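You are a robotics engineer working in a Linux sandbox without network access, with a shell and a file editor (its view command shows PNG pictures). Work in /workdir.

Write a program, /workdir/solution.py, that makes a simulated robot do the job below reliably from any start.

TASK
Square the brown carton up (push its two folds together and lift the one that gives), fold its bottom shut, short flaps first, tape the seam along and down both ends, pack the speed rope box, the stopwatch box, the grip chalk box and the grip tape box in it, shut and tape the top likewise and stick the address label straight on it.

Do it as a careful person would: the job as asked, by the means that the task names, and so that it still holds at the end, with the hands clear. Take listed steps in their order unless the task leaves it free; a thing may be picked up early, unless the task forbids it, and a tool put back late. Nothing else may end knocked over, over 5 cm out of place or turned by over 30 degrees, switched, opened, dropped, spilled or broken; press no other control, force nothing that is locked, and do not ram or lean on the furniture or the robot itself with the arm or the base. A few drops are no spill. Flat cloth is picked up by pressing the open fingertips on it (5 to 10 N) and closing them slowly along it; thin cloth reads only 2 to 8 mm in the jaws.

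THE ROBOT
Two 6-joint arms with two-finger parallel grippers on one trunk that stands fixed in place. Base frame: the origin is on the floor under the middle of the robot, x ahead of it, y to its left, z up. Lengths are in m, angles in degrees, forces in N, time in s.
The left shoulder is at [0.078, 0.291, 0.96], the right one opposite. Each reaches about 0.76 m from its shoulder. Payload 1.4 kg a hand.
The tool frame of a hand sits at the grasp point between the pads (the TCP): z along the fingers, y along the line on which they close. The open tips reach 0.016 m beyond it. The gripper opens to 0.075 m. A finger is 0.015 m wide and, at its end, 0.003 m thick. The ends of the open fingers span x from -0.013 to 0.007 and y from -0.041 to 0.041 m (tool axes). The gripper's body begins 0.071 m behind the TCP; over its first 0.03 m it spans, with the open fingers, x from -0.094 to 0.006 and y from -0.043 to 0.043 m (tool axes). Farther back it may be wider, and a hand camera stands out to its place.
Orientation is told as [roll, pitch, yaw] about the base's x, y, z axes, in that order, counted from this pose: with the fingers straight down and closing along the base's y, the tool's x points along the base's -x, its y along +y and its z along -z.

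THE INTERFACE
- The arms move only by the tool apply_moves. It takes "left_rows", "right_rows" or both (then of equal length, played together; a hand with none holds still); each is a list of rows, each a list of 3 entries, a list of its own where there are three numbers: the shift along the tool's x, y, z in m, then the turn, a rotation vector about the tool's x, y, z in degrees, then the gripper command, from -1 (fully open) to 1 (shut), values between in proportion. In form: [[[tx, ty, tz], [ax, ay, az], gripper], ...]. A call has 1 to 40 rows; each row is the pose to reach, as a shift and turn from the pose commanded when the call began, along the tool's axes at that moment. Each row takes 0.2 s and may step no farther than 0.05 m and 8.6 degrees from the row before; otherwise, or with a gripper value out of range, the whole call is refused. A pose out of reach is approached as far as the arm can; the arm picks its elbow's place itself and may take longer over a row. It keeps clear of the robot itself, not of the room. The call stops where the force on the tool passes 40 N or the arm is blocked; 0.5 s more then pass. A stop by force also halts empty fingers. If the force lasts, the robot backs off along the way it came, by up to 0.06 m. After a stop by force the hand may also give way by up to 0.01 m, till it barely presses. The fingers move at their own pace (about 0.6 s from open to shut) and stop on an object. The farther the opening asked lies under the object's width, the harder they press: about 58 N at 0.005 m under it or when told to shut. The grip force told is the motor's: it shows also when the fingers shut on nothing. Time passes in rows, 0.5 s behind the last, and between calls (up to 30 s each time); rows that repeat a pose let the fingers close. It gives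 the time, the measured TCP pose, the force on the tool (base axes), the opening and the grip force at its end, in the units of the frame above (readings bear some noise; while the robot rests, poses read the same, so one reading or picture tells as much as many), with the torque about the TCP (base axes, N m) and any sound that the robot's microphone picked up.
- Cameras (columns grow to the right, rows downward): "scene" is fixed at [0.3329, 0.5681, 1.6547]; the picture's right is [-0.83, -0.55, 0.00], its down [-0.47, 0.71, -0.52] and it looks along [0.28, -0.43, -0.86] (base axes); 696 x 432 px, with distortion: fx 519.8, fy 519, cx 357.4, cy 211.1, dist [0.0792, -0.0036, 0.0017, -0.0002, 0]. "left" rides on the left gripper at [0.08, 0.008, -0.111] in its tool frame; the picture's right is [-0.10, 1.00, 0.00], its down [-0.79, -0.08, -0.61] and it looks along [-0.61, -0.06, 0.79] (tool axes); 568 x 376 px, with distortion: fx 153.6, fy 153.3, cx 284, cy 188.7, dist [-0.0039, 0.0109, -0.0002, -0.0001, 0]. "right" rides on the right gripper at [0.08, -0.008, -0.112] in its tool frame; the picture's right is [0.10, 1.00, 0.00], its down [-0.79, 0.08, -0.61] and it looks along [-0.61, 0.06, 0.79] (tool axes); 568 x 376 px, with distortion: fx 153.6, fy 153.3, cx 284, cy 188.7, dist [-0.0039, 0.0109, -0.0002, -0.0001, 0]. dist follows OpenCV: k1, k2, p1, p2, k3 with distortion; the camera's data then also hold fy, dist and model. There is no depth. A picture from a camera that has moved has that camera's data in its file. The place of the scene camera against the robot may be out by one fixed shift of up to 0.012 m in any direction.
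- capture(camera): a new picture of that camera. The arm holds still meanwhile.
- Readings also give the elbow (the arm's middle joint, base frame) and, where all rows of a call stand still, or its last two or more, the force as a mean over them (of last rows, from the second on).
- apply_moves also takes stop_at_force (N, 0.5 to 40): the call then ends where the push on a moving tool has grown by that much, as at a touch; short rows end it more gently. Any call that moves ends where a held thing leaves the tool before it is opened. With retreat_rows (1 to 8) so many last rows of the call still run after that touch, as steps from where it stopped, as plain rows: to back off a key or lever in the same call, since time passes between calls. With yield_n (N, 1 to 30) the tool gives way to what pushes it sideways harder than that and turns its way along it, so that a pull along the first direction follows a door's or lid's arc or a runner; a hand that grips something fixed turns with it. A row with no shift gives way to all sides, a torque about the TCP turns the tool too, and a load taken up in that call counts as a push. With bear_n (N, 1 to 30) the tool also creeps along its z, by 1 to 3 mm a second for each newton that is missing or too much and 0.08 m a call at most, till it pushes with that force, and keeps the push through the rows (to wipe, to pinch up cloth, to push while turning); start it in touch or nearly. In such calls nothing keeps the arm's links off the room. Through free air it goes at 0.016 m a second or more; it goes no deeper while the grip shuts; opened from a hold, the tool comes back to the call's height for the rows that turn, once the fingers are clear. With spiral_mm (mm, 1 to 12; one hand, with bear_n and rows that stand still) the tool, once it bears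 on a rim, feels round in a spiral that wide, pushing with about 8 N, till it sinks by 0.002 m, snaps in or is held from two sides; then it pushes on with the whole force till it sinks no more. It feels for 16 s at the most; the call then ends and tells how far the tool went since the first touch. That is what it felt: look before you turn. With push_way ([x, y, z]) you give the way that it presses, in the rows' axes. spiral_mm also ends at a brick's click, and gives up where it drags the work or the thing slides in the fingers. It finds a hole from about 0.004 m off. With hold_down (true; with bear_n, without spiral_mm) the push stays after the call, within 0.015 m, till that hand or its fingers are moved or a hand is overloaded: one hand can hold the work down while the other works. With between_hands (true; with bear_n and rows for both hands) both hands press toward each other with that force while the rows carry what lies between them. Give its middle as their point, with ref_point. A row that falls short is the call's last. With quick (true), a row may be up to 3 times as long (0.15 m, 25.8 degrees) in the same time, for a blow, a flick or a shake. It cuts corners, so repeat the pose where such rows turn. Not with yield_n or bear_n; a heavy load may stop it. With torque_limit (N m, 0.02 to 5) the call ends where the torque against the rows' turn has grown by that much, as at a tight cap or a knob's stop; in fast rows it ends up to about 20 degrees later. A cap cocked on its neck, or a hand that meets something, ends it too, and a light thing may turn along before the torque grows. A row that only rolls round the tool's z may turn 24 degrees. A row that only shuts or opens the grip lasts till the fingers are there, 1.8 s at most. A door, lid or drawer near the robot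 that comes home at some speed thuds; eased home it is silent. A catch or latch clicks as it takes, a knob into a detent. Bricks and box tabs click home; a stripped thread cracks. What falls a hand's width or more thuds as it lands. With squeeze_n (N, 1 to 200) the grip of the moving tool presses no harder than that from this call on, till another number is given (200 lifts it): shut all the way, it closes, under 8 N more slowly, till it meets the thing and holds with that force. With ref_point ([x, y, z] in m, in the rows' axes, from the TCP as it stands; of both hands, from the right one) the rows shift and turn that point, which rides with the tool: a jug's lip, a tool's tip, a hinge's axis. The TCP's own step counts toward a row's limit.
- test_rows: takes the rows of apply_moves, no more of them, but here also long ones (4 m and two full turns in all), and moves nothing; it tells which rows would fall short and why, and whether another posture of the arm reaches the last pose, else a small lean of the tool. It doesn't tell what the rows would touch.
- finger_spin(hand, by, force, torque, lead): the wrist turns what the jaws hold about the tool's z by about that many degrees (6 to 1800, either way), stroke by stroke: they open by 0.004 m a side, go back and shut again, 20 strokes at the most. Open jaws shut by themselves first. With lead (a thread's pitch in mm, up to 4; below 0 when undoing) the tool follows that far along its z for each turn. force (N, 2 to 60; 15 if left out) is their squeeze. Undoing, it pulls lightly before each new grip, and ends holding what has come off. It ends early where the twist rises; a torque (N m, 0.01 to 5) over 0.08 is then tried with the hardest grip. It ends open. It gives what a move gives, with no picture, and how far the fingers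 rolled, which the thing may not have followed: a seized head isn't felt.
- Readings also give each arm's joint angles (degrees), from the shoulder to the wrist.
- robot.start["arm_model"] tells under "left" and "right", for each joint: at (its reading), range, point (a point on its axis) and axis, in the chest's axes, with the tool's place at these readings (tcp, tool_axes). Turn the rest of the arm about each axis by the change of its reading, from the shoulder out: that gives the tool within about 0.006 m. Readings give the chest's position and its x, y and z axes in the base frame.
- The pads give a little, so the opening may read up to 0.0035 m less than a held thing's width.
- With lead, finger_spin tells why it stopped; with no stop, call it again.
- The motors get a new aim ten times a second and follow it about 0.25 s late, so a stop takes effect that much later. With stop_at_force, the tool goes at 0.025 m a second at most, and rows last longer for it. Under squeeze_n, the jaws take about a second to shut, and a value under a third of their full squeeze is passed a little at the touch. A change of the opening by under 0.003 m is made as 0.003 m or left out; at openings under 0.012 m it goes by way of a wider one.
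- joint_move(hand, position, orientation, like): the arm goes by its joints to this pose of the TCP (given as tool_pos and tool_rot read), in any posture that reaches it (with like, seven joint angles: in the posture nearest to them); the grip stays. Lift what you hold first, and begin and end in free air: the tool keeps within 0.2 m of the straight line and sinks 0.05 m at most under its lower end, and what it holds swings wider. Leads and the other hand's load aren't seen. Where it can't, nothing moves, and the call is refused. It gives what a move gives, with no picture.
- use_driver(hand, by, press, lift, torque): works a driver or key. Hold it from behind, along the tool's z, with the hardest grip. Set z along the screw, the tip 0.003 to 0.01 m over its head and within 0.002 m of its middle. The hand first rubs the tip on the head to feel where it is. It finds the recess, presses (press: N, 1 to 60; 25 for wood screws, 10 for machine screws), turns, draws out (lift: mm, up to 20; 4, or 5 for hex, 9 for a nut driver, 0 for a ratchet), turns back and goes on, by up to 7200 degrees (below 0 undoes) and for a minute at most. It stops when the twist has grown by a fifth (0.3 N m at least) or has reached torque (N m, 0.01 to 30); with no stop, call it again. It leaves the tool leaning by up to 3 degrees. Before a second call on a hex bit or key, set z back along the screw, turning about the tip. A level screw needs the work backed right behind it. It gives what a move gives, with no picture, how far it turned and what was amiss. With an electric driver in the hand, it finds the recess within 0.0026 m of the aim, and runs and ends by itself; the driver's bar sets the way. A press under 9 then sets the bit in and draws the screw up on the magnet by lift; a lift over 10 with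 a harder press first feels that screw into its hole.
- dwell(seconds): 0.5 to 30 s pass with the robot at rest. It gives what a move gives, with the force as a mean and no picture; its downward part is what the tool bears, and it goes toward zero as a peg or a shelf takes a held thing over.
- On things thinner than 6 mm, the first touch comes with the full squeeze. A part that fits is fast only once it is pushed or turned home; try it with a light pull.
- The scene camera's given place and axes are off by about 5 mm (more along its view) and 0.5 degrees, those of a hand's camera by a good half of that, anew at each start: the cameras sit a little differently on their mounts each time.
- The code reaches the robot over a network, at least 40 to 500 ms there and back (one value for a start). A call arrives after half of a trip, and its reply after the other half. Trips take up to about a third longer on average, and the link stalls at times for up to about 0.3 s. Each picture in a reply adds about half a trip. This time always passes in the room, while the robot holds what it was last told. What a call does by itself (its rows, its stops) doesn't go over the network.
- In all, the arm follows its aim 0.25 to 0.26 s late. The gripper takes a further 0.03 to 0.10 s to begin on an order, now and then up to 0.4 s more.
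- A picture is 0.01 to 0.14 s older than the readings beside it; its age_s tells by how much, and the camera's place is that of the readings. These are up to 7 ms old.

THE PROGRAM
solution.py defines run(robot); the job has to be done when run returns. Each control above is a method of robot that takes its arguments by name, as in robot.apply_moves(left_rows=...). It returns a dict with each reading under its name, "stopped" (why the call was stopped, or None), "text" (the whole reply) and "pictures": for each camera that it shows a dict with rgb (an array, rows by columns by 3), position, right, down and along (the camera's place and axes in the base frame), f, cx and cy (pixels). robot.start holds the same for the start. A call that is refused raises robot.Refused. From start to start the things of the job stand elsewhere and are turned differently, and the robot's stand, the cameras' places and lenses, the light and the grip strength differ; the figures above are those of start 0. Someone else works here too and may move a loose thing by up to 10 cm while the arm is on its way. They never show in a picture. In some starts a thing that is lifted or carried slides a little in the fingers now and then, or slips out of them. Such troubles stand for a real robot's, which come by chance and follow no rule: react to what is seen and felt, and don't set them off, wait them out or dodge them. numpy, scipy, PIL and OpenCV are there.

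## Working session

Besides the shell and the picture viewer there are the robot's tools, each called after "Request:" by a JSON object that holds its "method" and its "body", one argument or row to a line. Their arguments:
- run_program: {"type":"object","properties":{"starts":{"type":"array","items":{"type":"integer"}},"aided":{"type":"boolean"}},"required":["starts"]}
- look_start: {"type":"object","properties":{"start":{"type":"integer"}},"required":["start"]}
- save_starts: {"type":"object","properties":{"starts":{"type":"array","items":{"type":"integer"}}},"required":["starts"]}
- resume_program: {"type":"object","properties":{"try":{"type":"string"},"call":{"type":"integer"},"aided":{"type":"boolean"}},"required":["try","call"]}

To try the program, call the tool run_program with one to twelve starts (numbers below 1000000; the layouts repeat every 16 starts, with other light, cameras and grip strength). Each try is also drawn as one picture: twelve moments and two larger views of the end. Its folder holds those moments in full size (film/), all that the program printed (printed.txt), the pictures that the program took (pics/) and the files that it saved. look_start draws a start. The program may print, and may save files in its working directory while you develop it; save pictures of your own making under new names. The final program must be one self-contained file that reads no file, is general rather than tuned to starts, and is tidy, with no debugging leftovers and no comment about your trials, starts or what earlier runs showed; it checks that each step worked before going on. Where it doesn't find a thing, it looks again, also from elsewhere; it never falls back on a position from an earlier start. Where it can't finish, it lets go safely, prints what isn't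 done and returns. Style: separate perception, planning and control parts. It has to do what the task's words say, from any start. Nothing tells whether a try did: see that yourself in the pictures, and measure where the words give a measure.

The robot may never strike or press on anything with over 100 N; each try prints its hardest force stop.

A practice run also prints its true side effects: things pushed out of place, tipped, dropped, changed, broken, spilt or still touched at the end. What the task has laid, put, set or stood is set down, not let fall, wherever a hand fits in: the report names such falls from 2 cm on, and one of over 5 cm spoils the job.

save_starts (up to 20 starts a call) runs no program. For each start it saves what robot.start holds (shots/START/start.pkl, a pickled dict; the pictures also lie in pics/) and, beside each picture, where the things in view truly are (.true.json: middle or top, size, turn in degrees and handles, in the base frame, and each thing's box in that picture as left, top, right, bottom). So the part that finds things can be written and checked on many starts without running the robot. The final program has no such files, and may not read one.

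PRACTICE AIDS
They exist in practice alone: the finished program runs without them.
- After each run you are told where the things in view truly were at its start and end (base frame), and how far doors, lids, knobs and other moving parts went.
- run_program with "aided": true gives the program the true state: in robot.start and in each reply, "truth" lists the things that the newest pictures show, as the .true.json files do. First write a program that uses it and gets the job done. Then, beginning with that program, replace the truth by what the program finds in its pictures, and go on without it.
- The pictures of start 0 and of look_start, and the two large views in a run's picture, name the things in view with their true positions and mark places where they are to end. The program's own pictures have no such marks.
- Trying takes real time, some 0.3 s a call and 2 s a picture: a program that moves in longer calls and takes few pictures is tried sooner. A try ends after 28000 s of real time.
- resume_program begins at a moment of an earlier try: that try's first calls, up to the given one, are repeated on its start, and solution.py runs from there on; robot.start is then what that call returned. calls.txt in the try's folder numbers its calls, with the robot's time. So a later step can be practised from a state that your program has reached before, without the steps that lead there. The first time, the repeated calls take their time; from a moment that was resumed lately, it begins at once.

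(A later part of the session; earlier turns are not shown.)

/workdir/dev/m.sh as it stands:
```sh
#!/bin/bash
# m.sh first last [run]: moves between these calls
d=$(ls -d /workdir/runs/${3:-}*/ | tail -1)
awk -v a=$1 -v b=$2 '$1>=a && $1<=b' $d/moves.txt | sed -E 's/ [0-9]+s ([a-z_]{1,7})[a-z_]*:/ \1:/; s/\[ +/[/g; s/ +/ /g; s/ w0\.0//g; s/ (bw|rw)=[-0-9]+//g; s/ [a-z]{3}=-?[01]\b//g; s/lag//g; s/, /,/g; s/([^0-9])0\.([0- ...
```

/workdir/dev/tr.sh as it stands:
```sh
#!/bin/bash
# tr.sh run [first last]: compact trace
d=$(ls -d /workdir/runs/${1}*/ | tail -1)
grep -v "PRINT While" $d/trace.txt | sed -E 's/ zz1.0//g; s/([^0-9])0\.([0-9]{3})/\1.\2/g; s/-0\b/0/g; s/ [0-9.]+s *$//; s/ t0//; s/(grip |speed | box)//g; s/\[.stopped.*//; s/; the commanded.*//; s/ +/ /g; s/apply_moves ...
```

```bash
cd /workdir/dev; ./tr.sh 106_start28 36 377 | grep -v "~.*ERR [-0-3],-\?[0-3]," | head -70; echo ......; ./tr.sh 106_start28 519 1200 | grep -v "recover\|hand_over\|shift_box\|~.* carton 2v" | head -130
```

```text
36 50s square_up
 36 50s make_room (.407,-.185,.729) y-89 zz0.0 sh3 up[0 0 0 0]
 36 50s shift_box rope 5
 36 50s shift_box chalk 5
 36 50s ferry chalk (.546,.177,.740) y0
 49 108s shift_box tape 5
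 49 108s ferry tape (.430,.086,.739) y0
 63 143s shift_box stopwatch 5
 63 143s drag_flat (.422,-.200,.729) y-109 zz0.0 sh3 up[0 0 0 0]
 ~67 carton 2v (.405,-.185,.728) y-87 zz0.0 sh3 up[1 0 -2 2] sup0.78 ERR -1,0,0 y0.2 sh0 up[nan 0 -2 2]
 75 180s break_open
 75 180s take_by_the_folds
 ~79 carton 2v (.422,-.209,.729) y-112 zz0.0 sh3 up[1 -1 -1 2] sup0.63 ERR 3,-4,0 y0.6 t1 sh0 up[1 -1 -1 2]
 ~97 carton 2v (.435,-.191,.758) y-112 zz0.0 sh27 up[-1 -1 -1 1] sup0.58 ERR 7,-4,0 y0.1 sh1 up[-1 -1 -1 1]
 97 232s overbend_folds
 97 232s take_by_the_folds
 ~116 carton 2v (.456,-.123,.800) y-109 zz0.0 sh85 up[0 -2 0 1] sup0.59 ERR -1,0,-1 y0.3 sh0 up[0 -2 0 1]
 116 284s stand_on_its_head
129 327s fold_bottom
 129 327s crease_short_flap left
 ~163 carton 3v (.472,-.067,.846) y-98 sh56 up[-1 1 -11 0] sup0.46 ERR 16,6,-1 y-2.0 t1 sh-12 up[-1 0 2 1]
 163 393s crease_short_flap left
 184 438s let_tube_relax right
 ~189 carton 3v NOT FOUND 4.9s true (.455,-.092,.847) y-98 sh74 up[0 1 4 -1]
 194 456s crease_short_flap left
 216 503s crease_short_flap left
 245 563s crease_short_flap right
 275 646s tow (.487,-.095,.846) y-33 sh87 up[73 -2 74 -1]
 284 671s crease_long_flap 1
 284 671s turn_long_flap 1 68
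 301 720s crease_long_flap 3
 301 720s turn_long_flap 3 68
 313 752s press_long_flaps
325 782s tape_seam
 325 782s lay_gun_ready
 325 782s shift_gun (.444,-.459,.749) y46 lay the tape gun ready
 325 782s take_gun
 ~327 tape gun 1v NOT FOUND 0.2s true (.445,-.575,.749) y22
 334 807s put_gun (.444,-.459,.749) y46
 ~342 tape gun 1v (.445,-.452,.749) y46 sup0.38 ERR 4,0,-2 y0.0
 343 826s hold_flaps_shut
 343 826s press_flaps_together
 351 844s take_gun
 360 868s run_gun_along
 ~364 cargo tape gun moved [1. 0. 0.] [ 0. 0. 0.] sup0.37 ERR(tool) [4. 3. 5.] tilt 91 mine 91
 !! 366 ['heard: rip']
 !! 367 ['heard: rip']
 !! 368 ['heard: rip, rip, rip']
 !! 370 ['heard: rip']
 !! 371 ['heard: rip, rip, rip']
 !! 374 ['heard: snap']
 377 934s put_gun (.445,-.455,.749) y46
......
 519 1332s ferry rope (.395,-.021,.740) y0
 ~521 rope 1v (.410,.199,.738) y-3 sup0.67 ERR 0,0,0 y0.5
 523 FAILED in ferry: the fingers met something
 535 1371s ferry rope (.395,-.021,.740) y0
 ~537 rope 1v (.411,.198,.738) y-4 sup0.69 ERR 1,-1,0 y0.2
 539 FAILED in ferry: the fingers met something
 552 1414s ferry rope (.380,-.022,.740) y0
 ~554 rope 1v (.410,.199,.738) y-3 sup0.69 ERR 0,0,0 y0.4
 556 FAILED in ferry: the fingers met something
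 569 1456s ferry rope (.380,-.022,.740) y0
 ~571 rope 1v (.410,.199,.738) y-4 sup0.68 ERR 0,0,0 y0.3
 573 FAILED in ferry: the fingers met something
 586 1498s ferry rope (.380,-.022,.740) y0
 ~588 rope 1v (.411,.198,.738) y-4 sup0.69 ERR 0,-1,0 y0.4
 590 FAILED in ferry: the fingers met something
 603 1539s ferry rope (.380,-.022,.740) y0
 ~605 rope 1v (.411,.199,.738) y-4 sup0.70 ERR 0,0,0 y0.4
 607 FAILED in ferry: the fingers met something
 620 1579s ferry rope (.380,-.022,.740) y0
 ~622 rope 1v (.411,.199,.738) y-4 sup0.69 ERR 0,0,0 y0.3
 624 FAILED in ferry: the fingers met something
 637 FAILED in take_box: could not move the rope
 648 1647s take_box rope
 648 1647s ferry rope (.380,-.022,.740) y0
 ~650 rope 1v (.410,.200,.738) y-3 sup0.69 ERR 0,1,0 y0.5
 652 FAILED in ferry: the fingers met something
 665 1686s ferry rope (.380,-.022,.740) y0
 ~667 rope 1v (.411,.199,.738) y-4 sup0.71 ERR 1,0,0 y0.2
 669 FAILED in ferry: the fingers met something
 682 1726s ferry rope (.380,-.022,.740) y0
 ~684 rope 1v (.411,.199,.738) y-3 sup0.70 ERR 0,0,0 y0.4
 686 FAILED in ferry: the fingers met something
 699 1766s ferry rope (.380,-.022,.740) y0
 ~701 rope 1v (.411,.199,.738) y-4 sup0.70 ERR 1,0,0 y0.3
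 ~713 rope 1v (.380,-.024,.740) y0 sup0.71 ERR 1,0,0 y0.8
 ~716 rope 1v (.379,-.024,.740) y-1 sup0.56 ERR 0,0,0 y0.0
 720 1821s put_in
 ~724 cargo rope moved [-4. 0. -3.] [ 0. 0. 0.] sup0.25 ERR(tool) [-2. 2. 1.] tilt 1 mine 1
 ~738 judge_inside 
 rope (-.014,.008,-.025) y0 ERR 1,-1,0 y0.2 (-.016,.009,-.025) y-1
 738 1867s shove_rope
 ~753 judge_inside 
 rope (-.012,.048,-.025) y-1 ERR 1,-3,0 y-1.3 (-.014,.051,-.025) y0
 753 1915s take_box chalk
 753 1915s ferry chalk (.380,-.020,.740) y0
 ~755 chalk 1v (.546,.180,.740) y-179 sup0.66 ERR 0,2,2 y0.9
 ~766 chalk 1v (.381,-.023,.740) y180 sup0.61 ERR 1,-2,0 y0.4
 ~769 chalk 1v (.382,-.022,.740) y-1 sup0.57 ERR 2,-1,0 y0.7
 774 1966s put_in
 ~778 cargo chalk moved [-1. 0. -3.] [0. 0. 0.] sup0.52 ERR(tool) [0. 2. 0.] tilt 0 mine 0
 ~793 judge_inside 
 rope (-.013,.049,-.025) y0 ERR 1,-2,0 y0.3 (-.014,.052,-.025) y0
 chalk (.036,-.024,-.025) y-89 ERR 1,-1,0 y-1.0 (.035,-.022,-.025) y-88
 793 2010s take_box tape
 ~796 tape 1v (.434,.130,.739) y7 sup0.58 ERR 0,-2,2 y0.3
 796 FAILED in take_box: the tape has been moved
 808 2044s take_box tape
 808 2044s ferry tape (.380,-.022,.739) y0
 ~810 tape 1v (.432,.132,.739) y8 sup0.67 ERR -1,0,2 y0.8
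 ~822 tape 1v (.381,-.024,.739) y0 sup0.71 ERR 0,-1,0 y0.1
 ~825 tape 1v (.382,-.023,.739) y0 sup0.68 ERR 2,0,0 y0.3
 829 2099s put_in
 ~833 cargo tape moved [-4. 0. -2.] [ 0. 0. 0.] sup0.53 ERR(tool) [1. 3. 0.] tilt 3 mine 0
 ~846 judge_inside 
 rope (-.013,.049,-.025) y0 ERR 1,-2,0 y0.0 (-.014,.051,-.025) y0
 chalk (.036,-.024,-.025) y-88 ERR 0,-2,0 y0.4 (.035,-.022,-.025) y-88
 tape (-.038,-.030,-.026) y-90 ERR 2,-1,0 y0.0 (-.040,-.029,-.026) y-90
 846 2140s part_boxes
 ~861 judge_inside 
 rope (-.014,.050,-.025) y0 ERR 0,-1,0 y0.5 (-.014,.051,-.025) y0
 chalk (.065,-.025,-.025) y-93 ERR 1,-1,0 y0.6 (.064,-.024,-.025) y-93
 tape (-.074,-.037,-.026) y-88 ERR 1,-8,0 y0.5 (-.076,-.029,-.026) y-88
 861 2183s take_box stopwatch
 ~864 stopwatch 1v (.331,.062,.734) y11 sup0.69 ERR 0,-1,0 y0.8
 869 2204s put_in
 ~873 cargo stopwatch moved [-4. 0. -4.] [ 0. 0. 0.] sup0.55 ERR(tool) [0. 2. 1.] tilt 1 mine 1
 ~887 judge_inside 
 rope (-.013,.049,-.025) y0 ERR 0,-3,0 y0.6 (-.014,.051,-.025) y-1
 chalk (.064,-.026,-.025) y-94 ERR 0,-1,0 y0.5 (.064,-.024,-.025) y-94
 tape (-.074,-.038,-.026) y-88 ERR 2,-10,0 y0.2 (-.076,-.029,-.026) y-88
 stopwatch (-.007,-.039,-.029) y-88 ERR 1,-8,1 y0.0 TILT 4 (-.009,-.031,-.030) y-88
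887 2247s fold_top
 887 2247s tow (.502,-.095,.772) y-38 sh91 up[-1 -68 -2 -66]
 900 2290s press_top_short_flaps
 921 2339s crease_spread_flap
 921 2339s turn_long_flap 1
 931 2377s take_over_flap
939 2394s tape_seam
 939 2394s slide_by_the_sides (.517,-.080,.772) y-33 sh90 up[85 30 90 -68]
 948 2423s slide_by_the_sides (.517,-.080,.772) y-33 sh90 up[85 30 90 -68]
 957 2443s slide_by_the_sides (.517,-.080,.772) y-33 sh90 up[85 30 90 -68]
 959 FAILED in slide_by_the_sides: the left hand cannot reach [.567, 0.07, .781]
 967 2462s slide_by_the_sides (.517,-.080,.772) y-33 sh90 up[85 30 90 -68]
 969 FAILED in slide_by_the_sides: the left hand cannot reach [0.55, -.081, .781]
 976 2480s slide_by_the_sides (.517,-.080,.772) y-33 sh90 up[85 30 90 -68]
 978 FAILED in slide_by_the_sides: the left hand cannot reach [.557, -.081, .781]
 995 2523s slide_by_the_sides (.517,-.080,.772) y-33 sh90 up[82 18 82 -69]
 997 FAILED in slide_by_the_sides: the left hand cannot reach [.548, -.079, .781]
 1004 2544s slide_by_the_sides (.517,-.080,.772) y-33 sh90 up[82 18 82 -69]
 1013 2567s slide_by_the_sides (.517,-.080,.772) y-33 sh90 up[82 18 82 -69]
 1022 2587s slide_by_the_sides (.517,-.080,.772) y-33 sh90 up[82 18 82 -69]
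 1031 2608s slide_by_the_sides (.517,-.080,.772) y-33 sh90 up[82 18 82 -69]
 1040 2628s lay_gun_ready
 1041 2633s hold_flaps_shut
 1041 2633s bring_flaps_together
 1041 2633s turn_long_flap 3
 1049 2668s take_over_flap
 !! 1054 apply_moves stopped in row 5 (left hand): the held thing left the tool
 !! 1055 joint_move stopped (left hand): the held thing left the tool
 1056 FAILED in bring_flaps_together: stopped in row 5 (left hand): the held thing left the tool
 1056 FAILED in hold_flaps_shut: stopped in row 5 (left hand): the held thing left the tool
 1063 2692s slide_by_the_sides (.517,-.080,.772) y-33 sh90 up[6 59 82 60]
 1063 FAILED in slide_by_the_sides: the right hand cannot reach [.249, -.074, .831]
 1079 2737s slide_by_the_sides (.517,-.080,.772) y-33 sh90 up[6 59 82 60]
 1088 2766s lay_gun_ready
 1089 2771s hold_flaps_shut
 1089 2771s press_flaps_together
 ~1097 carton 3v (.450,-.050,.772) y-32 sh91 up[90 91 90 92] sup0.36 ERR 1,0,-1 y0.8 t1 sh0 up[21 84 -41 87]
 1097 2789s take_gun
 ~1099 tape gun 1v (.444,-.455,.749) y48 sup0.73 no truth
 1106 2813s run_gun_along
 ~1110 cargo tape gun moved [ 2. 0. -1.] [0. 1. 0.] sup0.51 ERR(tool) [3. 2. 3.] tilt 92 mine 90
 1113 FAILED in run_gun_along: the tape did not stick
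 ~1122 carton 3v (.447,-.047,.772) y-32 sh91 up[83 7 77 94] sup0.51 ERR -1,2,0 y0.2 sh1 up[15 0 -2 89]
 1122 FAILED in tape_seam: could not tape the seam
 PRINT STOPPED could not tape the seam
```

```bash
cd /workdir/dev; ./m.sh 519 527 106_start28; ./m.sh 699 705 106_start28; echo; ./m.sh 129 163 106_start28 | cut -c1-150; ./m.sh 887 940 106_start28 | cut -c1-140 | awk 'NR%3==1'; ./m.sh 364 377 106_start28 | cut -c1-150
```

```text
520 ferry:169 l [2 3 4] F[0 0 1] w69.9 | [.426,-.325,.772] y-177 t90 btf=-68 ftf=-68
522 ferry:169 l [0 3 2] F[0 0 -1] w69.9 | [.426,-.325,.772] y-177 t90 btf=-68 ftf=-68
523 ferry:169 l [5 2 -17] F[1 0 -8] w69.9 | [.426,-.325,.772] y-177 t90 btf=-68 ftf=-68
524 shift_b:179 r [3 -4 4] F[0 -1 3] w41.8 | [.426,-.325,.772] y-177 t90 btf=-68 ftf=-68
525 shift_b:179 r [3 -4 4] F[0 -1 3] w53.8 | [.426,-.325,.772] y-177 t90 btf=-68 ftf=-68
526 shift_b:179 r [2 -3 4] F[0 -1 3] w53.8 | [.426,-.325,.772] y-177 t90 btf=-68 ftf=-68 lw=90
527 shift_b:179 l [5 3 -17] F[1 0 -8] w69.9 | [.426,-.325,.772] y-177 t90 btf=-68 ftf=-68 lw=90
700 ferry:169 l [2 4 5] F[0 1 2] w69.7 | [.426,-.325,.772] y-177 t90 btf=-68 ftf=-68 lw=90
702 ferry:169 l [0 4 1] F[0 0 -1] w69.7 | [.426,-.325,.772] y-177 t90 btf=-68 ftf=-68 lw=90
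703 ferry:169 l [2 3 -1] F[0 0 0] w69.7 | [.426,-.325,.772] y-177 t90 btf=-68 ftf=-68 lw=90
704 ferry:169 l [3 3 1] F[0 0 1] w46.9 | [.426,-.325,.772] y-177 t90 btf=-68 ftf=-68 lw=90
705 ferry:170 l [2 2 1] F[0 0 0] w46.9 | [.426,-.325,.772] y-177 t90 btf=-68 ftf=-68 lw=90

130 crease_:383 l [0 2 3] F[1 -1 -1] | [.378,-.06,.847] y-96 t90 lw=75
131 crease_:384 l [-1 1 4] F[0 0 0] | [.378,-.06,.847] y-96 t90 lw=75
132 crease_:385 l [0 1 6] F[0 1 1] | [.378,-.06,.847] y-96 t90 lw=75
133 crease_:385 l [-2 -1 -10] F[2 -3 -4] | [.378,-.06,.847] y-96 t90 lw=75
134 crease_:385 l [0 1 -12] F[-1 1 1] | [.378,-.06,.847] y-96 t90 lw=75
135 swing:355 l [2 15 -11] F[0 0 -2] r [-1 -11 -1] F[0 0 -1] w3.0 | [.378,-.06,.847] y-95 t90 lw=78
136 swing:355 l [-4 10 -12] F[0 -1 -3] r [-2 -8 0] F[0 0 -2] w3.0 | [.378,-.06,.847] y-95 t90 lbf=-2 lw=78
137 swing:355 l [0 12 5] F[-1 2 0] r [-2 -4 2] F[0 0 -2] w3.0 | [.379,-.06,.846] y-96 t90 lbf=-4 lw=78
138 ease_of:381 l [-1 1 -37] F[1 -3 -4] r [-2 -4 2] F[0 -1 -2] w3.0 | [.379,-.061,.846] y-96 t90 lbf=-2 lw=78
139 crease_:393 l [1 2 4] F[-1 2 2] | [.377,-.06,.846] y-96 t90 lw=78
140 swing:355 l [7 3 13] F[0 1 2] r [1 -7 2] F[0 0 -2] w3.0 | [.377,-.06,.846] y-96 t90 lbf=-2 lw=78
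141 swing:355 l [7 -1 9] F[0 1 1] r [0 -4 2] F[0 0 -3] w3.0 | [.377,-.06,.846] y-96 t90 lw=78
142 swing:355 l [4 -2 -8] F[1 -1 -3] r [-1 -4 2] F[0 -1 -2] w3.0 | [.379,-.06,.846] y-96 t90 lbf=2 lw=78
143 swing:355 l [0 -3 -10] F[1 -1 -4] r [-3 -3 2] F[0 -1 -3] w3.0 | [.38,-.062,.846] y-96 t90 bbf=2 lbf=2 lw=79
144 swing:355 l [-1 -4 -10] F[1 -1 -6] r [-3 -3 2] F[0 -1 -3] w3.0 | [.38,-.062,.846] y-96 t90 bbf=2 lbf=2 lw=79
145 swing:355 l [-3 -5 -11] F[1 -1 -7] r [-3 -2 2] F[0 -1 -3] w3.0 | [.381,-.062,.846] y-96 t90 bbf=2 lbf=2 lw=79
146 swing:355 l [-4 -7 -12] F[1 -1 -10] r [-3 -2 2] F[0 -2 -3] w3.0 | [.381,-.062,.846] y-96 t90 bbf=2 lbf=2 lw=79
147 swing:355 l [-4 -7 -12] F[1 -1 -11] r [-3 -2 3] F[0 -2 -3] w3.0 | [.381,-.062,.846] y-96 t90 bbf=2 lbf=2 lw=79
148 swing:355 l [-5 -7 -13] F[0 -1 -11] r [-3 -2 2] F[0 -2 -3] w3.0 | [.381,-.062,.846] y-96 t90 bbf=2 lw=79
149 swing:355 l [-4 -7 -12] F[0 -1 -10] r [-3 -3 2] F[0 -2 -3] w3.0 | [.381,-.062,.846] y-96 t90 bbf=2 lw=79
150 swing:355 l [-4 -7 -11] F[0 -1 -10] r [-3 -2 2] F[0 -2 -3] w3.0 | [.381,-.062,.846] y-96 t90 bbf=2 lw=79
151 swing:355 l [-5 -10 -11] F[0 -1 -10] r [-3 -2 2] F[0 -2 -3] w3.0 | [.381,-.062,.846] y-96 t90 bbf=2 lw=79
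152 swing:355 l [-6 -11 -11] F[0 -1 -10] r [-3 -2 2] F[-1 -2 -3] w3.0 | [.381,-.062,.846] y-96 t90 bbf=2 lw=79
153 swing:355 l [-8 -15 -11] F[0 -1 -10] r [-3 -2 2] F[-1 -3 -3] w3.0 | [.381,-.062,.846] y-96 t90 bbf=2 lbf=-4 lw=79
154 swing:355 l [-9 -18 -11] F[0 -1 -10] r [-4 -2 2] F[-1 -3 -3] w3.0 | [.381,-.062,.846] y-96 t90 bbf=2 lbf=-6 lw=79
155 swing:355 l [-12 -22 -11] F[-1 -2 -9] r [-4 -2 3] F[-1 -3 -3] w3.0 | [.381,-.062,.846] y-96 t90 bbf=2 lbf=-9 lw=79
156 swing:355 l [-16 -30 -9] F[-1 -2 -10] r [-4 -2 2] F[-1 -4 -3] w3.0 | [.382,-.062,.846] y-96 t90 bbf=2 lbf=-16 lw=79
157 ease_of:381 l [1 -2 6] F[0 -1 0] r [-4 -6 2] F[-1 -1 -2] w3.0 | [.384,-.059,.846] y-96 t90 bbf=2 lbf=-3 lw=78
158 crease_:396 l [0 -1 4] F[0 -1 0] | [.384,-.059,.847] y-96 t90 bbf=2 lbf=-3 lw=78
159 look_at:341 l [-5 12 -4] F[0 2 -1] | [.411,-.009,.846] y-96 t90 bbf=2 lbf=-9 lw=56
162 look_at:341 l [-4 -1 -10] F[-1 0 -1] | [.386,-.029,.846] y-94 t90 lbf=-12 lw=68
888 tow:82 r [1 -4 1] F[0 -1 2] w48.8 | [.427,-.325,.772] y-177 t90 btf=-68 ftf=-68
891 tow:83 l [7 0 4] F[0 0 2] w67.6 | [.427,-.325,.772] y-176 t90 btf=-68 ftf=-68
894 tow:90 r [3 0 1] F[1 1 -2] w29.6 | [.449,-.152,.772] y143 t90 btf=-68 ftf=-68
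897 tow:91 l [4 0 5] F[0 1 2] w67.6 | [.449,-.152,.772] y143 t90 btf=-68 ftf=-68
902 press_t:411 r [-7 1 5] F[-2 -1 1] | [.449,-.152,.772] y143 t90 btf=-68 ftf=-68 lw=90
905 swing:355 l [9 -10 14] F[4 -3 -1] r [-6 7 6] F[-3 3 0] | [.444,-.149,.772] y141 t90 btf=-68 ftf=-68 ltf=11 lw=90 rtf=15
908 swing:355 l [5 -6 7] F[3 -3 -4] r [-1 2 10] F[-4 2 0] | [.444,-.149,.772] y141 t90 btf=-68 ftf=-68 ltf=47 lw=90 rtf=48
911 swing:355 l [3 -4 6] F[-1 1 -3] r [-7 6 2] F[-1 1 -3] | [.444,-.149,.772] y141 t90 ftf=-68 ltf=90 lw=90 rtf=103
914 press_t:414 l [-2 2 0] F[-1 1 1] r [1 -1 4] F[0 0 -1] | [.444,-.149,.772] y141 t90 btf=-68 ftf=-68 ltf=74 lw=90 rtf=72
917 look_at:341 l [1 -4 5] F[0 0 0] | [.444,-.149,.772] y141 t90 btf=-68 ftf=-68 ltf=67 rtf=68
922 turn_lo:428 l [1 3 1] F[-1 1 0] w50.3 | [.444,-.149,.772] y141 t90 btf=-68 ftf=-68 ltf=67 lw=90 rtf=68
925 turn_lo:430 l [-1 0 0] F[0 0 0] w2.9 | [.443,-.15,.773] y142 t90 ftf=-68 ltf=67 rtf=68
928 turn_lo:436 l [0 0 1] F[-1 1 -3] w2.9 | [.442,-.15,.772] y142 t90 btf=20 ftf=-68 ltf=94 lw=90 rtf=94
931 turn_lo:438 r [2 -2 4] F[0 0 1] w74.9 | [.442,-.15,.772] y141 t90 btf=60 ftf=-68 ltf=88 rtf=88
934 take_ov:457 l [-1 1 -2] F[0 0 -1] w12.0 | [.426,-.151,.772] y136 t90 btf=63 ltf=88 lw=90 rtf=88
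938 look_at:341 r [0 -1 2] F[0 0 -2] | [.426,-.151,.772] y136 t90 btf=30 ftf=-68 ltf=84 rtf=85
365 play:615 l [-2 0 -3] F[3 -2 -17] w49.6 r [3 -1 4] F[0 0 1] w21.9 | gun[-1 0 0] r0 t89 [.441,-.156,.846] y-27 t90 bbf=90 fbf=90 lbf=90 lw=90
366 play:615 l [-2 -1 -2] F[5 -3 -17] w49.6 r [1 -2 0] F[-10 0 -3] w21.9 | gun[3 0 4] r-0 t91 [.441,-.156,.846] y-27 t90 bbf=90 fbf=90 lbf=90 lw=90
367 play:615 l [0 -1 -2] F[3 -2 -17] w49.6 r [-5 -2 -4] F[-1 -1 -1] w21.9 | gun[1 0 2] r1 t91 [.441,-.156,.846] y-27 t90 bbf=90 fbf=90 lbf=90 lw=90
368 play:615 l [-2 0 -3] F[3 -2 -17] w49.6 r [0 -3 1] F[-3 -1 -4] w21.9 | gun[2 0 2] r-1 t90 [.441,-.156,.846] y-27 t90 bbf=90 fbf=90 lbf=90 lw=90
369 run_gun:624 l [-1 0 4] F[0 0 1] | gun[3 0 2] r-0 t90 [.441,-.156,.846] y-27 t90 bbf=90 fbf=90 lbf=90 lw=90
370 run_gun:626 l [0 0 -3] F[0 0 -13] | gun[2 0 2] r-0 t90 [.441,-.156,.846] y-27 t90 bbf=90 fbf=90 lbf=90 lw=90
371 play:615 l [0 0 -2] F[0 0 -13] r [-2 -3 -5] F[-2 -2 0] w21.9 | gun[0 0 0] r0 t92 [.441,-.156,.846] y-27 t90 bbf=90 fbf=90 lbf=90 lw=90
372 play:615 l [2 2 -2] F[-1 1 -12] r [-6 10 5] F[3 1 1] w21.9 | gun[0 0 1] r-1 t88 [.487,-.159,.848] y-9 t91 bbf=90 fbf=90 lbf=90 lw=90
373 play:615 l [2 2 -2] F[-1 1 -12] r [-7 8 1] F[2 -1 0] w21.9 | gun[0 0 1] r-0 t89 [.488,-.159,.848] y-9 t91 bbf=90 fbf=90 lbf=90 lw=90
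374 play:615 l [1 3 -3] F[-1 1 -12] r [-6 10 6] F[1 -1 1] w21.9 | gun[-1 0 1] r-0 t88 [.488,-.159,.848] y-9 t91 bbf=90 fbf=90 lbf=90 lw=90
375 play:615 l [-2 1 -2] F[0 0 -13] r [2 1 5] F[1 1 0] w21.9 | gun[-2 0 -1] r0 t90 [.488,-.16,.848] y-9 t91 bbf=90 fbf=90 lbf=90 lw=90
376 run_gun:632 l [1 -1 0] F[0 -1 -1] | gun[-2 0 -1] r1 t90 [.49,-.162,.846] y-9 t90 bbf=90 fbf=90 lbf=90 lw=90
377 act:649 l [1 0 -2] F[0 0 -1] | gun[-1 0 -1] r1 t90 [.49,-.162,.846] y-9 t90 bbf=90 fbf=90 lbf=90 lw=90
```

```bash
cd /workdir/dev; cat why.py; cat mock.py | head -120
```

```text
def why(w,name,thing,needs,below=0.7):
    from dk import Planner,np
    P=w.planner; shapes,moments,*room=needs(thing); out=[f'overhang {P.overhang(thing):.2f}']
    def culprit(sh,mo,v):
        for n in P.things:
            if n not in(name,'mat') and P.things[n] and Planner(P.arms,{k:t for k,t in P.things.items() if k!=n}).ease(name,sh,mo)>v+0.01: return n.replace(' box','')
        return 'arm'+str([ (None if q is None else np.round(q).astype(int).tolist()) for q in (P.arms[h].solve(P.arms[h].eased(wy.pose,8) if wy.loose else wy.pose) for m in mo for h,wy in m.items())])
    for k,s in enumerate(shapes):
        v=P.ease(name,[s],[])
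        if v<below: out.append(f'shape{k} {culprit([s],[],v)} {v:.2f}')
    for k,m in enumerate(moments):
        v=P.ease(name,[],[m])
        if v<below: out.append(f'm{k} {culprit([],[m],v)} {v:.2f}')
    print('  ',np.round(thing.pose.p,3),round(thing.pose.yaw),f'merit {P.merit(name,thing,needs):.2f}','; '.join(out))
def first(run,nm,k=0):
    import glob; from hooks import restore
    l=[l for l in open(sorted(glob.glob(f'/workdir/runs/{run}*'))[-1]+'/trace.txt') if len(l.split())>2 and l.split()[2]==nm]; return restore(run,int(l[k].split()[0]),nm)
"""dry run of the job on a kinematic stand-in for each layout: catches crashes, unreachable poses and near misses"""
import sys,io,contextlib,traceback; sys.path.insert(0,'/workdir/dev')
from dk import *
class Robot:
    class Refused(Exception): pass
    start=pickle.load(open('/workdir/shots/9/start.pkl','rb'))
def caller():
    f=sys._getframe(2)
    while f and not f.f_code.co_filename.endswith('40_skills.py'): f=f.f_back
    return f'{f.f_code.co_name}:{f.f_lineno}' if f else '?'
class MH(Hands):
    def angles(s,h): return s.aim.get(h,HOME)
    def opening(s,h): return max(s.jaws[h],s.width[h])
    def grip(s,h,squeeze):
        f=sys._getframe(1).f_locals; s.jaws[h]=0; s.width[h]=f.get('width',0.0003 if squeeze==15 else 0.003); return s.width[h]
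    def play(s,tracks,rest=1,**o):
        s.heard+=['rip']*3; w=s.w; who=caller(); s.calls+=1; s.rows+=len(list(tracks.values())[0])+rest
        ob={n:Blocks(t.hull()) for n,t in w.things.items() if t and n not in('mat','carton','address label')}; tb=w.planner.table()
        for row in zip(*tracks.values()):
            for h,(q,j,wr) in zip(tracks,row):
                s.aim[h],s.jaws[h],s.push[h]=q,j,wr
                if j>0: s.width[h]=0
            L=w.limbs(); B={h:L[h].balls() for h in HANDS}
            s.note(who,'apart',apart(*B.values())*1e3,0)
            for h in tracks:
                s.note(who,'margin '+h[0],s.arms[h].margin(s.aim[h]),1)
                s.note(who,'table '+h[0],clearance(B[h][-31:],tb)*1e3,5)
                for n,b in ob.items(): s.note(who,n.replace(' box','')+' '+h[0],clearance(B[h] if h not in w.cargo else B[h][-45:],b)*1e3,-3 if any(x in who for x in('ferry','put_in','take_','put_gun','drag_box','shove','part_')) else 3)
    def note(s,who,what,v,lim):
        if v<lim: s.bad[who,what]=min(v,s.bad.get((who,what),99))
class MW(Worker):
    def __init__(s,k):
        super().__init__(Robot); V,arms,T,W,G=pickle.load(open(f'/workdir/dev/cal/sw{k}.pkl','rb')); o=things(T)
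        H=s.hands; H.__class__=MH; H.arms.update(arms); H.w=s; H.width=dict.fromkeys(HANDS,0); H.bad={}; H.calls=H.rows=0; s.pics=0
        for n in Box.KINDS: W[n]=o[n].but(pose=G@o[n].pose)
        s.things.update(W); s.first_seen=dict(W); s.log=[]
        for v in V: s.lens[v.name]=copy.copy(v); s.lens[v.name].clear_to=np.where(v.hidden,0,9).astype(np.float32)
        for h in HANDS: H.aim[h]=PARK
    def picture(s,h):
        s.pics+=1; v=copy.copy(s.lens[h]); v.pose=s.hands.pose(h)@s.hands.arms[h].mount; return v
    def identify(s,name,guesses,*a): return guesses[0]
    def check_cargo(s,h,views): return s.cargo[h].grasp
    def sees_tape(s): s.look('carton'); return True
    def judge_inside(s,c,views,packed):
        f=sys._getframe(2).f_code.co_name; P=dict(packed)
        if f=='shove_rope': P[Packing.ROPE]=P[Packing.ROPE].varied(0,0.042,0)
        if f=='part_boxes': P[Packing.CHALK]=P[Packing.CHALK].varied(0.03,0,0); P[Packing.TAPE]=P[Packing.TAPE].varied(-0.03,0,0)
        return {n:b.but(filled=1) for n,b in P.items()}
    def recover(s): raise RuntimeError('recover')
_station=Planner.station; _routes=Planner.routes; _holds=Planner.box_holds; LOG=[]
def station(s,name,wish,needs,*a,**k):
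    r=_station(s,name,wish,needs,*a,**k); m=s.merit(name,r,needs)
    if m<0.7 and not caller().startswith('make_') or V: LOG.append(f"{caller().split(':')[0][:5]}/{getattr(needs,'__name__','crea')[:4]} {name.split()[-2] if name!='carton' else ''}({r.pose.p[0]:.2f},{r.pose.p[1]:.2f},{r.pose.yaw:.0f}) {m:.1f}")
    return r
def routes(s,l,g):
    p,sl=_routes(s,l,g)
    if sl<-0.008: LOG.append(f'[slack {caller()} {sl*1e3:.0f}]')
    return p,sl
Planner.station=station; Planner.routes=routes
def _logged(n):
    f=getattr(sol,n)
    def g(w,name,spot):
        b=w.things[name].pose.p; LOG.append(f'{n[0].upper()}{"pre" if w.carton.shear<15 else ""}:{name.split()[-2][:4]}({b[0]:.2f},{b[1]:.2f})') if n!='ferry' or w.carton.shear<15 or b[0]>0.62 else 0
        return f(w,name,spot)
    sol.__dict__[n]=g
_logged('ferry'); _logged('drag_box')
V='-v' in sys.argv
if __name__=='__main__':
  for k in eval(sys.argv[1]):
    w=MW(k); t=time.time(); LOG.clear()
    try:
        for what,step in STEPS[1:]: step(w)
        w.finish(); r='ok'
    except BaseException as e:
        c=e.__context__ or e; tb=traceback.extract_tb(c.__traceback__); r='FAIL '+repr(c)+' '+' < '.join(f'{x.name}:{x.lineno}' for x in tb[::-1][:7])
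    print(f'== {k} {r} calls {w.hands.calls} rows {w.hands.rows} pics {w.pics} {time.time()-t:.0f}s'); print('  ',' '.join(LOG))
    print("  ","; ".join(f"{a} {b} {v:.0f}" for (a,b),v in w.hands.bad.items() if not b.startswith('label feeder') and not (a.split(":")[0] in ("put_gun","ferry","shove_rope","part_boxes") and v>-23 and b.split()[0] in ("tape","speed","grip","stopwatch"))),flush=True)
```

```bash
cd /workdir/dev; ./tr.sh 106_start30 0 12 | head -12;  ./tr.sh 106_start30 36 1200 | grep -v "~.*ERR -\?[0-3],-\?[0-3],.*sh-\?[0-3] \|recover\|hand_over\|shift_box" | sed -n '28,100p'
```

```text
0 0s survey
 carton (.509,-.226,.729) y-121 zz0.0 sh3 up[0 0 0 0] ERR 0,-1,0 y0.1 t1 sh0 up[0 0 0 0]
 mat (.535,-.126,.721) y-1 
 tape gun (.536,-.499,.749) y10 ERR -1,-1,0 y0.6
 label feeder (.840,-.327,.756) y-20 ERR 0,-1,0 y0.3
 rope (.458,.233,.738) y101 ERR 0,0,0 y0.4
 chalk (.621,.134,.738) y44 ERR 1,0,0 y0.4
 tape (.747,.130,.737) y70 ERR 0,1,0 y0.1
 stopwatch (.714,.251,.734) y59 ERR 0,0,0 y0.1
 placard (.809,.035,.720) y4 
 ~252 tape gun 1v (.536,-.499,.749) y9 sup0.34 ERR -1,-1,0 y0.4
 258 621s put_gun (.465,-.424,.749) y58
 ~266 tape gun 1v (.467,-.419,.749) y58 sup0.54 ERR 2,-3,-1 y0.0 TILT 1
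 267 641s hold_flaps_shut
 267 641s press_flaps_together
 275 659s take_gun
 ~278 tape gun 1v (.465,-.419,.749) y58 sup0.73 ERR 1,-4,-1 y0.1 TILT 1
 282 680s run_gun_along
 ~286 cargo tape gun moved [ 2. 0. 0.] [ 0. 0. 0.] sup0.30 ERR(tool) [4. 1. 2.] tilt 90 mine 91
 !! 288 ['heard: rip']
 !! 289 ['heard: rip']
 !! 290 ['heard: rip, rip, rip']
 !! 293 ['heard: rip, rip, rip']
 !! 294 ['heard: rip']
 !! 295 ['heard: rip']
 !! 297 ['heard: snap']
 300 748s put_gun (.465,-.419,.749) y58
 ~309 tape gun 1v (.466,-.418,.749) y58 sup0.74 ERR 1,-2,-1 y1.0 TILT 1
 ~314 judge_tape True
314 785s turn_over
 314 785s slide_by_the_sides (.460,-.070,.846) y0 sh89 up[90 90 90 90]
 324 810s tumble_once
 ~333 carton 2v (.466,-.074,.826) y82 zz0.0 sh90 up[90 90 90 90] sup0.57 ERR -2,-6,0 y0.4 t1 sh0 up[nan 0 0 0]
 333 833s tumble_once
 ~342 carton 2v (.454,-.074,.772) y-180 zz-1.0 sh90 up[90 90 90 90] sup0.63 ERR 0,-5,0 y0.4 sh0 up[nan 0 0 0]
 342 859s spread_long_flaps
358 890s pack
 358 890s tow (.460,-.211,.772) y0 sh90 up[-2 -67 1 -62]
 372 933s take_box rope
 372 933s ferry rope (.435,.023,.740) y0
 ~374 rope 1v (.456,.313,.740) y0 sup0.64 ERR 0,0,2 y0.2
 ~386 rope 1v (.435,.027,.746) y0 sup0.55 ERR 0,6,6 y0.5 WRONGFORM
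 ~389 rope 1v (.426,.023,.746) y0 sup0.50 ERR -9,3,6 y0.0 WRONGFORM
 395 987s put_in
 ~399 cargo rope moved [-9. 0. -6.] [ 0. -2. 0.] sup0.24 ERR(tool) [ 0. -3. -2.] tilt 3 mine 4
 ~415 carton 2v NOT FOUND 0.6s true (.443,-.253,.772) y-31 sh90 up[0 -62 0 -60]
 ~417 carton 1v (.439,-.252,.772) y-32 sh91 up[-1 -64 1 -58] sup0.49 ERR -4,1,0 y-1.0 sh0 up[-1 -2 0 3]
 ~417 judge_inside 
 rope (.010,-.035,-.019) y17 ERR -80,89,-263 y2.3 TILT 26 WRONGFORM (.091,-.125,.244) y15
 417 1038s shove_rope
 420 FAILED in shove_rope: the right hand cannot reach [.443, -.269, .935]
 429 1065s shove_rope
 433 FAILED in shove_rope: the right hand cannot reach [.443, 0.27, .935]
 442 1099s shove_rope
 446 FAILED in shove_rope: the right hand cannot reach [.445, 0.27, .935]
 456 1135s take_box chalk
 456 1135s ferry chalk (.435,-.004,.740) y0
 ~458 chalk 1v (.621,.135,.738) y44 sup0.66 ERR 1,1,0 y0.2
 ~469 chalk 1v (.437,-.006,.740) y0 sup0.54 ERR 0,0,0 y0.5
 ~472 chalk 1v (.437,-.007,.740) y0 sup0.62 ERR 0,-2,0 y0.4
 476 1187s put_in
 476 FAILED in put_in: the right hand cannot reach [.465, -.256, .949]
 485 1201s put_in
 485 FAILED in put_in: the right hand cannot reach [.463, -.254, .949]
 493 1218s put_in
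 493 FAILED in put_in: the right hand cannot reach [.463, -.254, .949]
 504 1239s put_in
 504 FAILED in put_in: the right hand cannot reach [.463, -.254, .949]
 512 1254s put_in
 512 FAILED in put_in: the right hand cannot reach [.463, -.254, .949]
 521 1270s put_in
 521 FAILED in put_in: the right hand cannot reach [.463, -.255, .949]
 530 1287s put_in
 530 FAILED in put_in: the right hand cannot reach [.463, -.254, .949]
 538 FAILED in pack: could not pack the chalk
 PRINT STOPPED could not pack the chalk
```

```bash
cd /workdir/dev; cat src/12_tracking.py; sed -n 1,60p src/05_models.py | head -5; grep -n "class Box" -A48 src/05_models.py; ./m.sh 386 417 106_start30 | cut -c1-140; cat dr.py
```

```text
# =====================================================================================
# Perception: following the things through the job
# =====================================================================================


def with_colours(thing, views, others):
    """The thing with its score taken against chance and raised by how well its colours fill it (`filled`)."""
    area, filled = colour_fill(thing.blocks(), views, others)
    bonus = (filled - 0.45 * area) / (0.012 if isinstance(thing, Carton) else 0.0048)
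    return thing.but(score=thing.score - thing.chance + bonus, filled=filled / (area + 0.002))


def as_it_stands(thing, views, others):
    """The thing with a score for how well the views bear it out, just where it is."""
    edges = [Edges(view, thing.blocks(), others, 0.004) for view in views]
    offsets, weights = np.vstack([e.offsets for e in edges]), np.vstack([e.weights for e in edges])
    matched = match_edges(np.zeros(len(offsets)), offsets, weights, np.hypot(1.5, 2 * roughness(edges)))[0]
    return with_colours(thing.but(score=edge_score(matched), chance=chance_score(edges)), views, others)


def refit(thing, views, others, rounds=2):
    """The thing where the views show it, close to where it is taken to be."""
    return with_colours(fit(thing.varied, thing.freedoms(), views, others, 0.016, rounds), views, others)


def doubted(thing, doubt):
    return thing.but(score=thing.score - doubt)


def seek_flaps(carton, views, others, flaps):
    """The carton with these upper flaps, each within its range, at the angles that suit the views best."""
    before = carton.upper
    for _ in range(2):
        for wall, (low, high) in flaps.items():
            angles = [before[wall], *np.linspace(low, high, 2 + int((high - low) / 8))]
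            carton = max((doubted(as_it_stands(carton.folded({wall: angle}), views, others), min(abs(angle - before[wall]) / 8, 6))
                          for angle in angles), key=by_score)
        if abs(np.subtract(carton.upper, before)).max() < 20:
            break
    return carton


def recognise(guesses, views, known, extent, turns, flaps):
    """The best fit at one of the guesses or within an extent about the first; None if the views do not bear it out."""
    first, others = guesses[0], hulls(known)
    masked = [view.behind(others) for view in views]

    def tried(things, doubt):
        return [doubted(refit(thing, views, others, 1), doubt) for thing in things]

    fits = tried(guesses, 0) + tried(first.other_shapes(), 1)
    for k, form in enumerate([first] + first.other_forms()):
        for place in search(form, masked, (extent, extent), np.arange(-turns, turns + 1, 6), places=2, each=2):
            fits += tried(place, 1 + 2 * k)
    fits += tried(max(fits, key=by_score).other_shapes(), 1)
    best = max((refit(found, views, others) for found in sorted(fits, key=by_score)[-3:]), key=by_score)
    if flaps:
        best = refit(seek_flaps(best, views, others, flaps), views, others)
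    return best if best.support > best.SUPPORT * (1.4 if len(views) == 1 else 0.9) and best.filled > 0.3 else None


def fit_in_hand(thing, tool, views, others):
    """A thing, given in the tool's frame, where it has slid to between the jaws; None if the views do not show it."""
    def slid(x, y, z, *turn):
        return Pose((x, y, z), rotation(turn)) @ thing.pose

    found = fit(lambda *x: thing.but(pose=tool @ slid(*x), sliding=x), thing.PLAY, views, others, 0.016)
    return found.but(pose=slid(*np.multiply(found.sliding, (1, 0, 1, 0, 1, 0)))) if found.support > 0.2 else None


def lies_there(thing, views, others):
    """Whether the views plainly show the thing where it is taken to be."""
    found = refit(thing, views, others)
    return found.support > 0.4 and found.filled > 0.5


def tape_track(carton, stretch):
    """Points across the tape's way (rows), from the near end wall (below -0.103) over the top to the far one, and their normals."""
    along, across = np.meshgrid(np.arange(*stretch, 0.005), (-0.058, -0.045, -0.008, 0.008, 0.045, 0.058), indexing="ij")
    down = np.maximum(0, abs(along) - 0.103)
    points = np.stack([np.clip(along, -0.103, 0.103), across, 0.05 - down], -1)
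    return carton.pose.at(points), np.where(down[:, :1] > 0, np.sign(along[:, :1]) * X, Z) @ carton.pose.R.T


def bare_length(carton, views, hiding):
    """Over what length of its way, from 3 cm down one end wall to 3 cm down the other, the tape is plainly missing."""
    points, normals = tape_track(carton, (-0.135, 0.136))
    contrast, clear_of_corners = np.full(len(points), np.nan), abs(abs(np.arange(-0.135, 0.136, 0.005)) - 0.103) > 0.007
    for view in views:
        pixels, sight = view.project(points), view.pose.p - points[:, 2]
        faced = (sight * normals).sum(1) > 0.25 * np.linalg.norm(sight, axis=1)
        seen = view.behind(hiding).shows(points).all(1) & faced & (sample(view.rgb, pixels).min(-1).max(1) < 235)
        tint = sample(view.tint(), pixels)
        stands_out = np.linalg.norm(tint[:, 2:4].mean(1) - tint[:, [0, 1, 4, 5]].mean(1), axis=1)
        contrast = np.fmax(contrast, np.where(seen & clear_of_corners, stands_out, np.nan))
    return 0.005 * (contrast < 0.1).sum()


def fit_contents(carton, view, packed):
    """The packed boxes, which are given and returned in the carton's frame, where a view from above shows them."""
    view, boxes = view.looking_in(), {name: box.but(pose=carton.pose @ box.pose) for name, box in packed.items()}
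    within_walls, turns = view.behind(carton.blocks()), np.arange(-36, 37, 6)
    for name in [*reversed(packed), *list(packed)[1:]]:
        box, others = boxes[name], hulls([carton] + [box for other, box in boxes.items() if other != name])
        fits = [refit(box, [view], others)]
        for k, form in enumerate([box] + box.other_forms()):
            fits += [doubted(refit(guess, [view], others), 1 + 5 * k) for guess in next(search(form, [within_walls], (0.05, 0.05), turns, each=3))]
        boxes[name] = max(fits, key=by_score)
    return {name: box.but(pose=carton.pose.inverse() @ box.pose) for name, box in boxes.items()}


# =====================================================================================
# Models: the shapes of the things, and of the robot among them
# =====================================================================================
129:class Box(Thing):
130-    """One of the goods. Its size is given as it lies: length, width, height."""
131-
132-    KINDS = {"speed rope box": ("orange", vec(0.15, 0.048, 0.036)), "grip chalk box": ("green", vec(0.07, 0.052, 0.036)),
133-             "grip tape box": ("purple", vec(0.09, 0.046, 0.034)), "stopwatch box": ("blue", vec(0.085, 0.056, 0.028))}
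134-    CENTRE_OF_MASS, WEIGHT, PLAY = FREE, 1.1, (0.005, 0.001, 0.005, 1, 6, 1)
135-
136-    def __init__(self, name, pose):
137-        super().__init__(pose)
138-        self.name = name
139-        self.colour, self.size = self.KINDS[name]
140-
141-    def other_forms(self):
142-        return [self.but(size=self.size[[0, 2, 1]], pose=self.pose + (self.size[1] - self.size[2]) / 2 * Z)]
143-
144-    def on_the_mat(self):
145-        return self.pose.p[2] - self.size[2] / 2 > MAT - 0.001
146-
147-    def blocks(self):
148-        return [Block(self.pose, self.size, self.colour)]
149-
150-
151-class Gun(Thing):
152-    """The tape gun: x from the handle toward the roller, z along the axis of its roll."""
153-
154-    HEIGHT, SUPPORT = TABLE + 0.029, 0.2
155-    ROLLER, CENTRE_OF_MASS, WEIGHT = vec(0.141, -0.05, 0), vec(0.02, 0, -0.005), 4.5
156-    PLAY = 0.004, 0.001, 0.002, 0.7, 5, 0.7
157-    PARTS = [(Block, (-0.0855, -0.0177, -0.0005), (0.127, 0.02, 0.028), "red"),
158-             (Disc, (0.038, 0.0085, 0.001), (0.108, 0.108, 0.048), "tape"),
159-             (Disc, (0.038, 0.0085, 0.002), (0.074, 0.074, 0.048), "red"),
160-             (Block, (0.141, -0.05, 0.001), (0.026, 0.026, 0.048), "tape")]
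161-
162-    def blocks(self):
163-        return [kind(self.pose @ Pose(place), size, material) for kind, place, size, material in self.PARTS]
164-
165-    def hull(self):
166-        return self.blocks() + [Block(self.pose @ Pose((0.1, -0.02, -0.003), rz(-35)), (0.09, 0.05, 0.052))]
167-
168-
169-class Label(Thing):
170-    """The address label: x along its long side."""
171-
172-    SIZE, PLAY = vec(0.085, 0.06, 0.0004), (0.003, 0.003, 0.003, 4, 4, 2)
173-
174-    def blocks(self):
175-        return [Block(self.pose, self.SIZE, "white")]
176-
177-
387 take_bo:743 l [1 -1 -1] F[0 0 0] w69.8 | [.46,-.285,.772] y-179 t90 btf=-63 ftf=-61 lw=90
388 take_bo:743 r [7 -2 8] F[1 -1 5] w74.6 | [.46,-.285,.772] y-179 t90 btf=-63 lw=90
390 take_bo:743 r [3 -2 6] F[1 0 1] w74.6 | [.46,-.285,.772] y-179 t90 btf=-63 lw=90
391 take_bo:743 r [0 2 6] F[0 0 0] w74.6 | [.46,-.285,.772] y-179 t90 btf=-63 lw=90
392 take_bo:743 r [0 2 3] F[0 0 0] w74.6 | [.46,-.285,.772] y-179 t90 btf=-63 lw=90
393 take_bo:743 r [0 1 0] F[0 0 1] w74.6 | [.46,-.285,.772] y-179 t90 btf=-63 lw=90
394 take_bo:743 r [3 4 8] F[1 0 4] w46.8 | [.46,-.285,.772] y-179 t90 btf=-63 lw=90
395 take_bo:744 r [1 3 -2] F[0 0 -1] w46.8 | [.46,-.285,.772] y-179 t90 btf=-63 lw=90
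396 put_in:749 r [7 5 2] F[1 0 3] w46.8 | [.46,-.285,.772] y-179 t90 btf=-63 ftf=-61
398 put_in:750 l [5 3 4] F[-1 4 4] w69.8 | [.46,-.285,.772] y-179 t90 btf=-63 ftf=-61
400 put_in:753 l [9 1 9] F[0 0 4] w69.8 | [.46,-.285,.772] y-179 t90 btf=-63 ftf=-61
401 put_in:754 r [0 -2 3] F[0 0 1] w46.8 | [.46,-.285,.772] y-179 t90 btf=-63 ftf=-61
402 put_in:755 r [4 2 2] F[1 0 1] w46.8 | [.46,-.285,.772] y-179 t90 btf=-63 ftf=-61
403 put_in:755 r [2 1 2] F[0 0 1] w46.8 | [.46,-.285,.772] y-179 t90 btf=-63 ftf=-61
404 put_in:755 r [1 1 2] F[0 0 1] w46.8 | [.46,-.285,.772] y-179 t90 btf=-63 ftf=-61
405 put_in:756 r [-1 0 1] F[0 0 0] w46.8 | [.46,-.285,.772] y-179 t90 btf=-63 ftf=-61
406 put_in:756 r [-2 0 0] F[0 0 0] w46.8 | [.46,-.285,.772] y-179 t90 btf=-63 ftf=-61
407 put_in:756 r [-3 0 1] F[0 0 0] w46.8 | [.46,-.285,.772] y-179 t90 btf=-63 ftf=-61
408 put_in:756 r [-2 0 1] F[0 0 0] w46.8 | [.46,-.285,.772] y-179 t90 btf=-63 ftf=-61
409 put_in:760 r [-2 0 3] F[0 0 1] w46.8 | [.46,-.285,.772] y-179 t90 btf=-63 ftf=-61
410 put_in:761 r [4 -6 8] F[0 -1 4] w46.8 | [.408,-.316,.772] y151 t90 btf=-62 ftf=-60 lw=90
411 put_in:762 r [4 -6 8] F[0 -1 4] w46.8 | [.408,-.316,.772] y151 t90 btf=-62 ftf=-60 lw=90
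413 put_in:762 r [3 0 5] F[0 0 2] w46.8 | [.408,-.316,.772] y151 t90 btf=-62 ftf=-60 lw=90
414 put_in:762 l [4 2 7] F[-1 3 4] w69.8 | [.408,-.316,.772] y151 t90 btf=-62 ftf=-60
416 put_in:762 l [9 -2 5] F[1 1 3] w69.8 | [.408,-.316,.772] y151 t90 btf=-62 ftf=-60 lw=90
"""dr.py run:n ...: true thing (green) in the views; with -f the found one (yellow); -r raw"""
from pb import *
ims=[]
for a in [a for a in sys.argv[1:] if a[0]!='-']:
    r,k,n=a.split(':'); name,guesses,views,known,x,T,G,top=case(dict(run=f'{r}_start{k}',n=int(n)))
    f=hooks._identify(None,name,guesses,views,known,*x); t=complete(true_thing(name,f or guesses[0],T,G,top),guesses[0])
    print(a,name,f and (tell(f),round(f.support,2),compare(f,t)),t and tell(t))
    for v in views[-2:]:
        im=cv2.resize(v.rgb,None,fx=3,fy=3,interpolation=cv2.INTER_CUBIC)
        if '-f' in sys.argv and f: draw(v,f.blocks(),im)
        elif '-r' not in sys.argv: draw(v,t.blocks(),im,col=(0,255,0))
        ims.append(cut(v,im,(t or f or guesses[0]).corners(),size=400))
tile(ims,'/workdir/v/a.png',min(len(ims),4))
```

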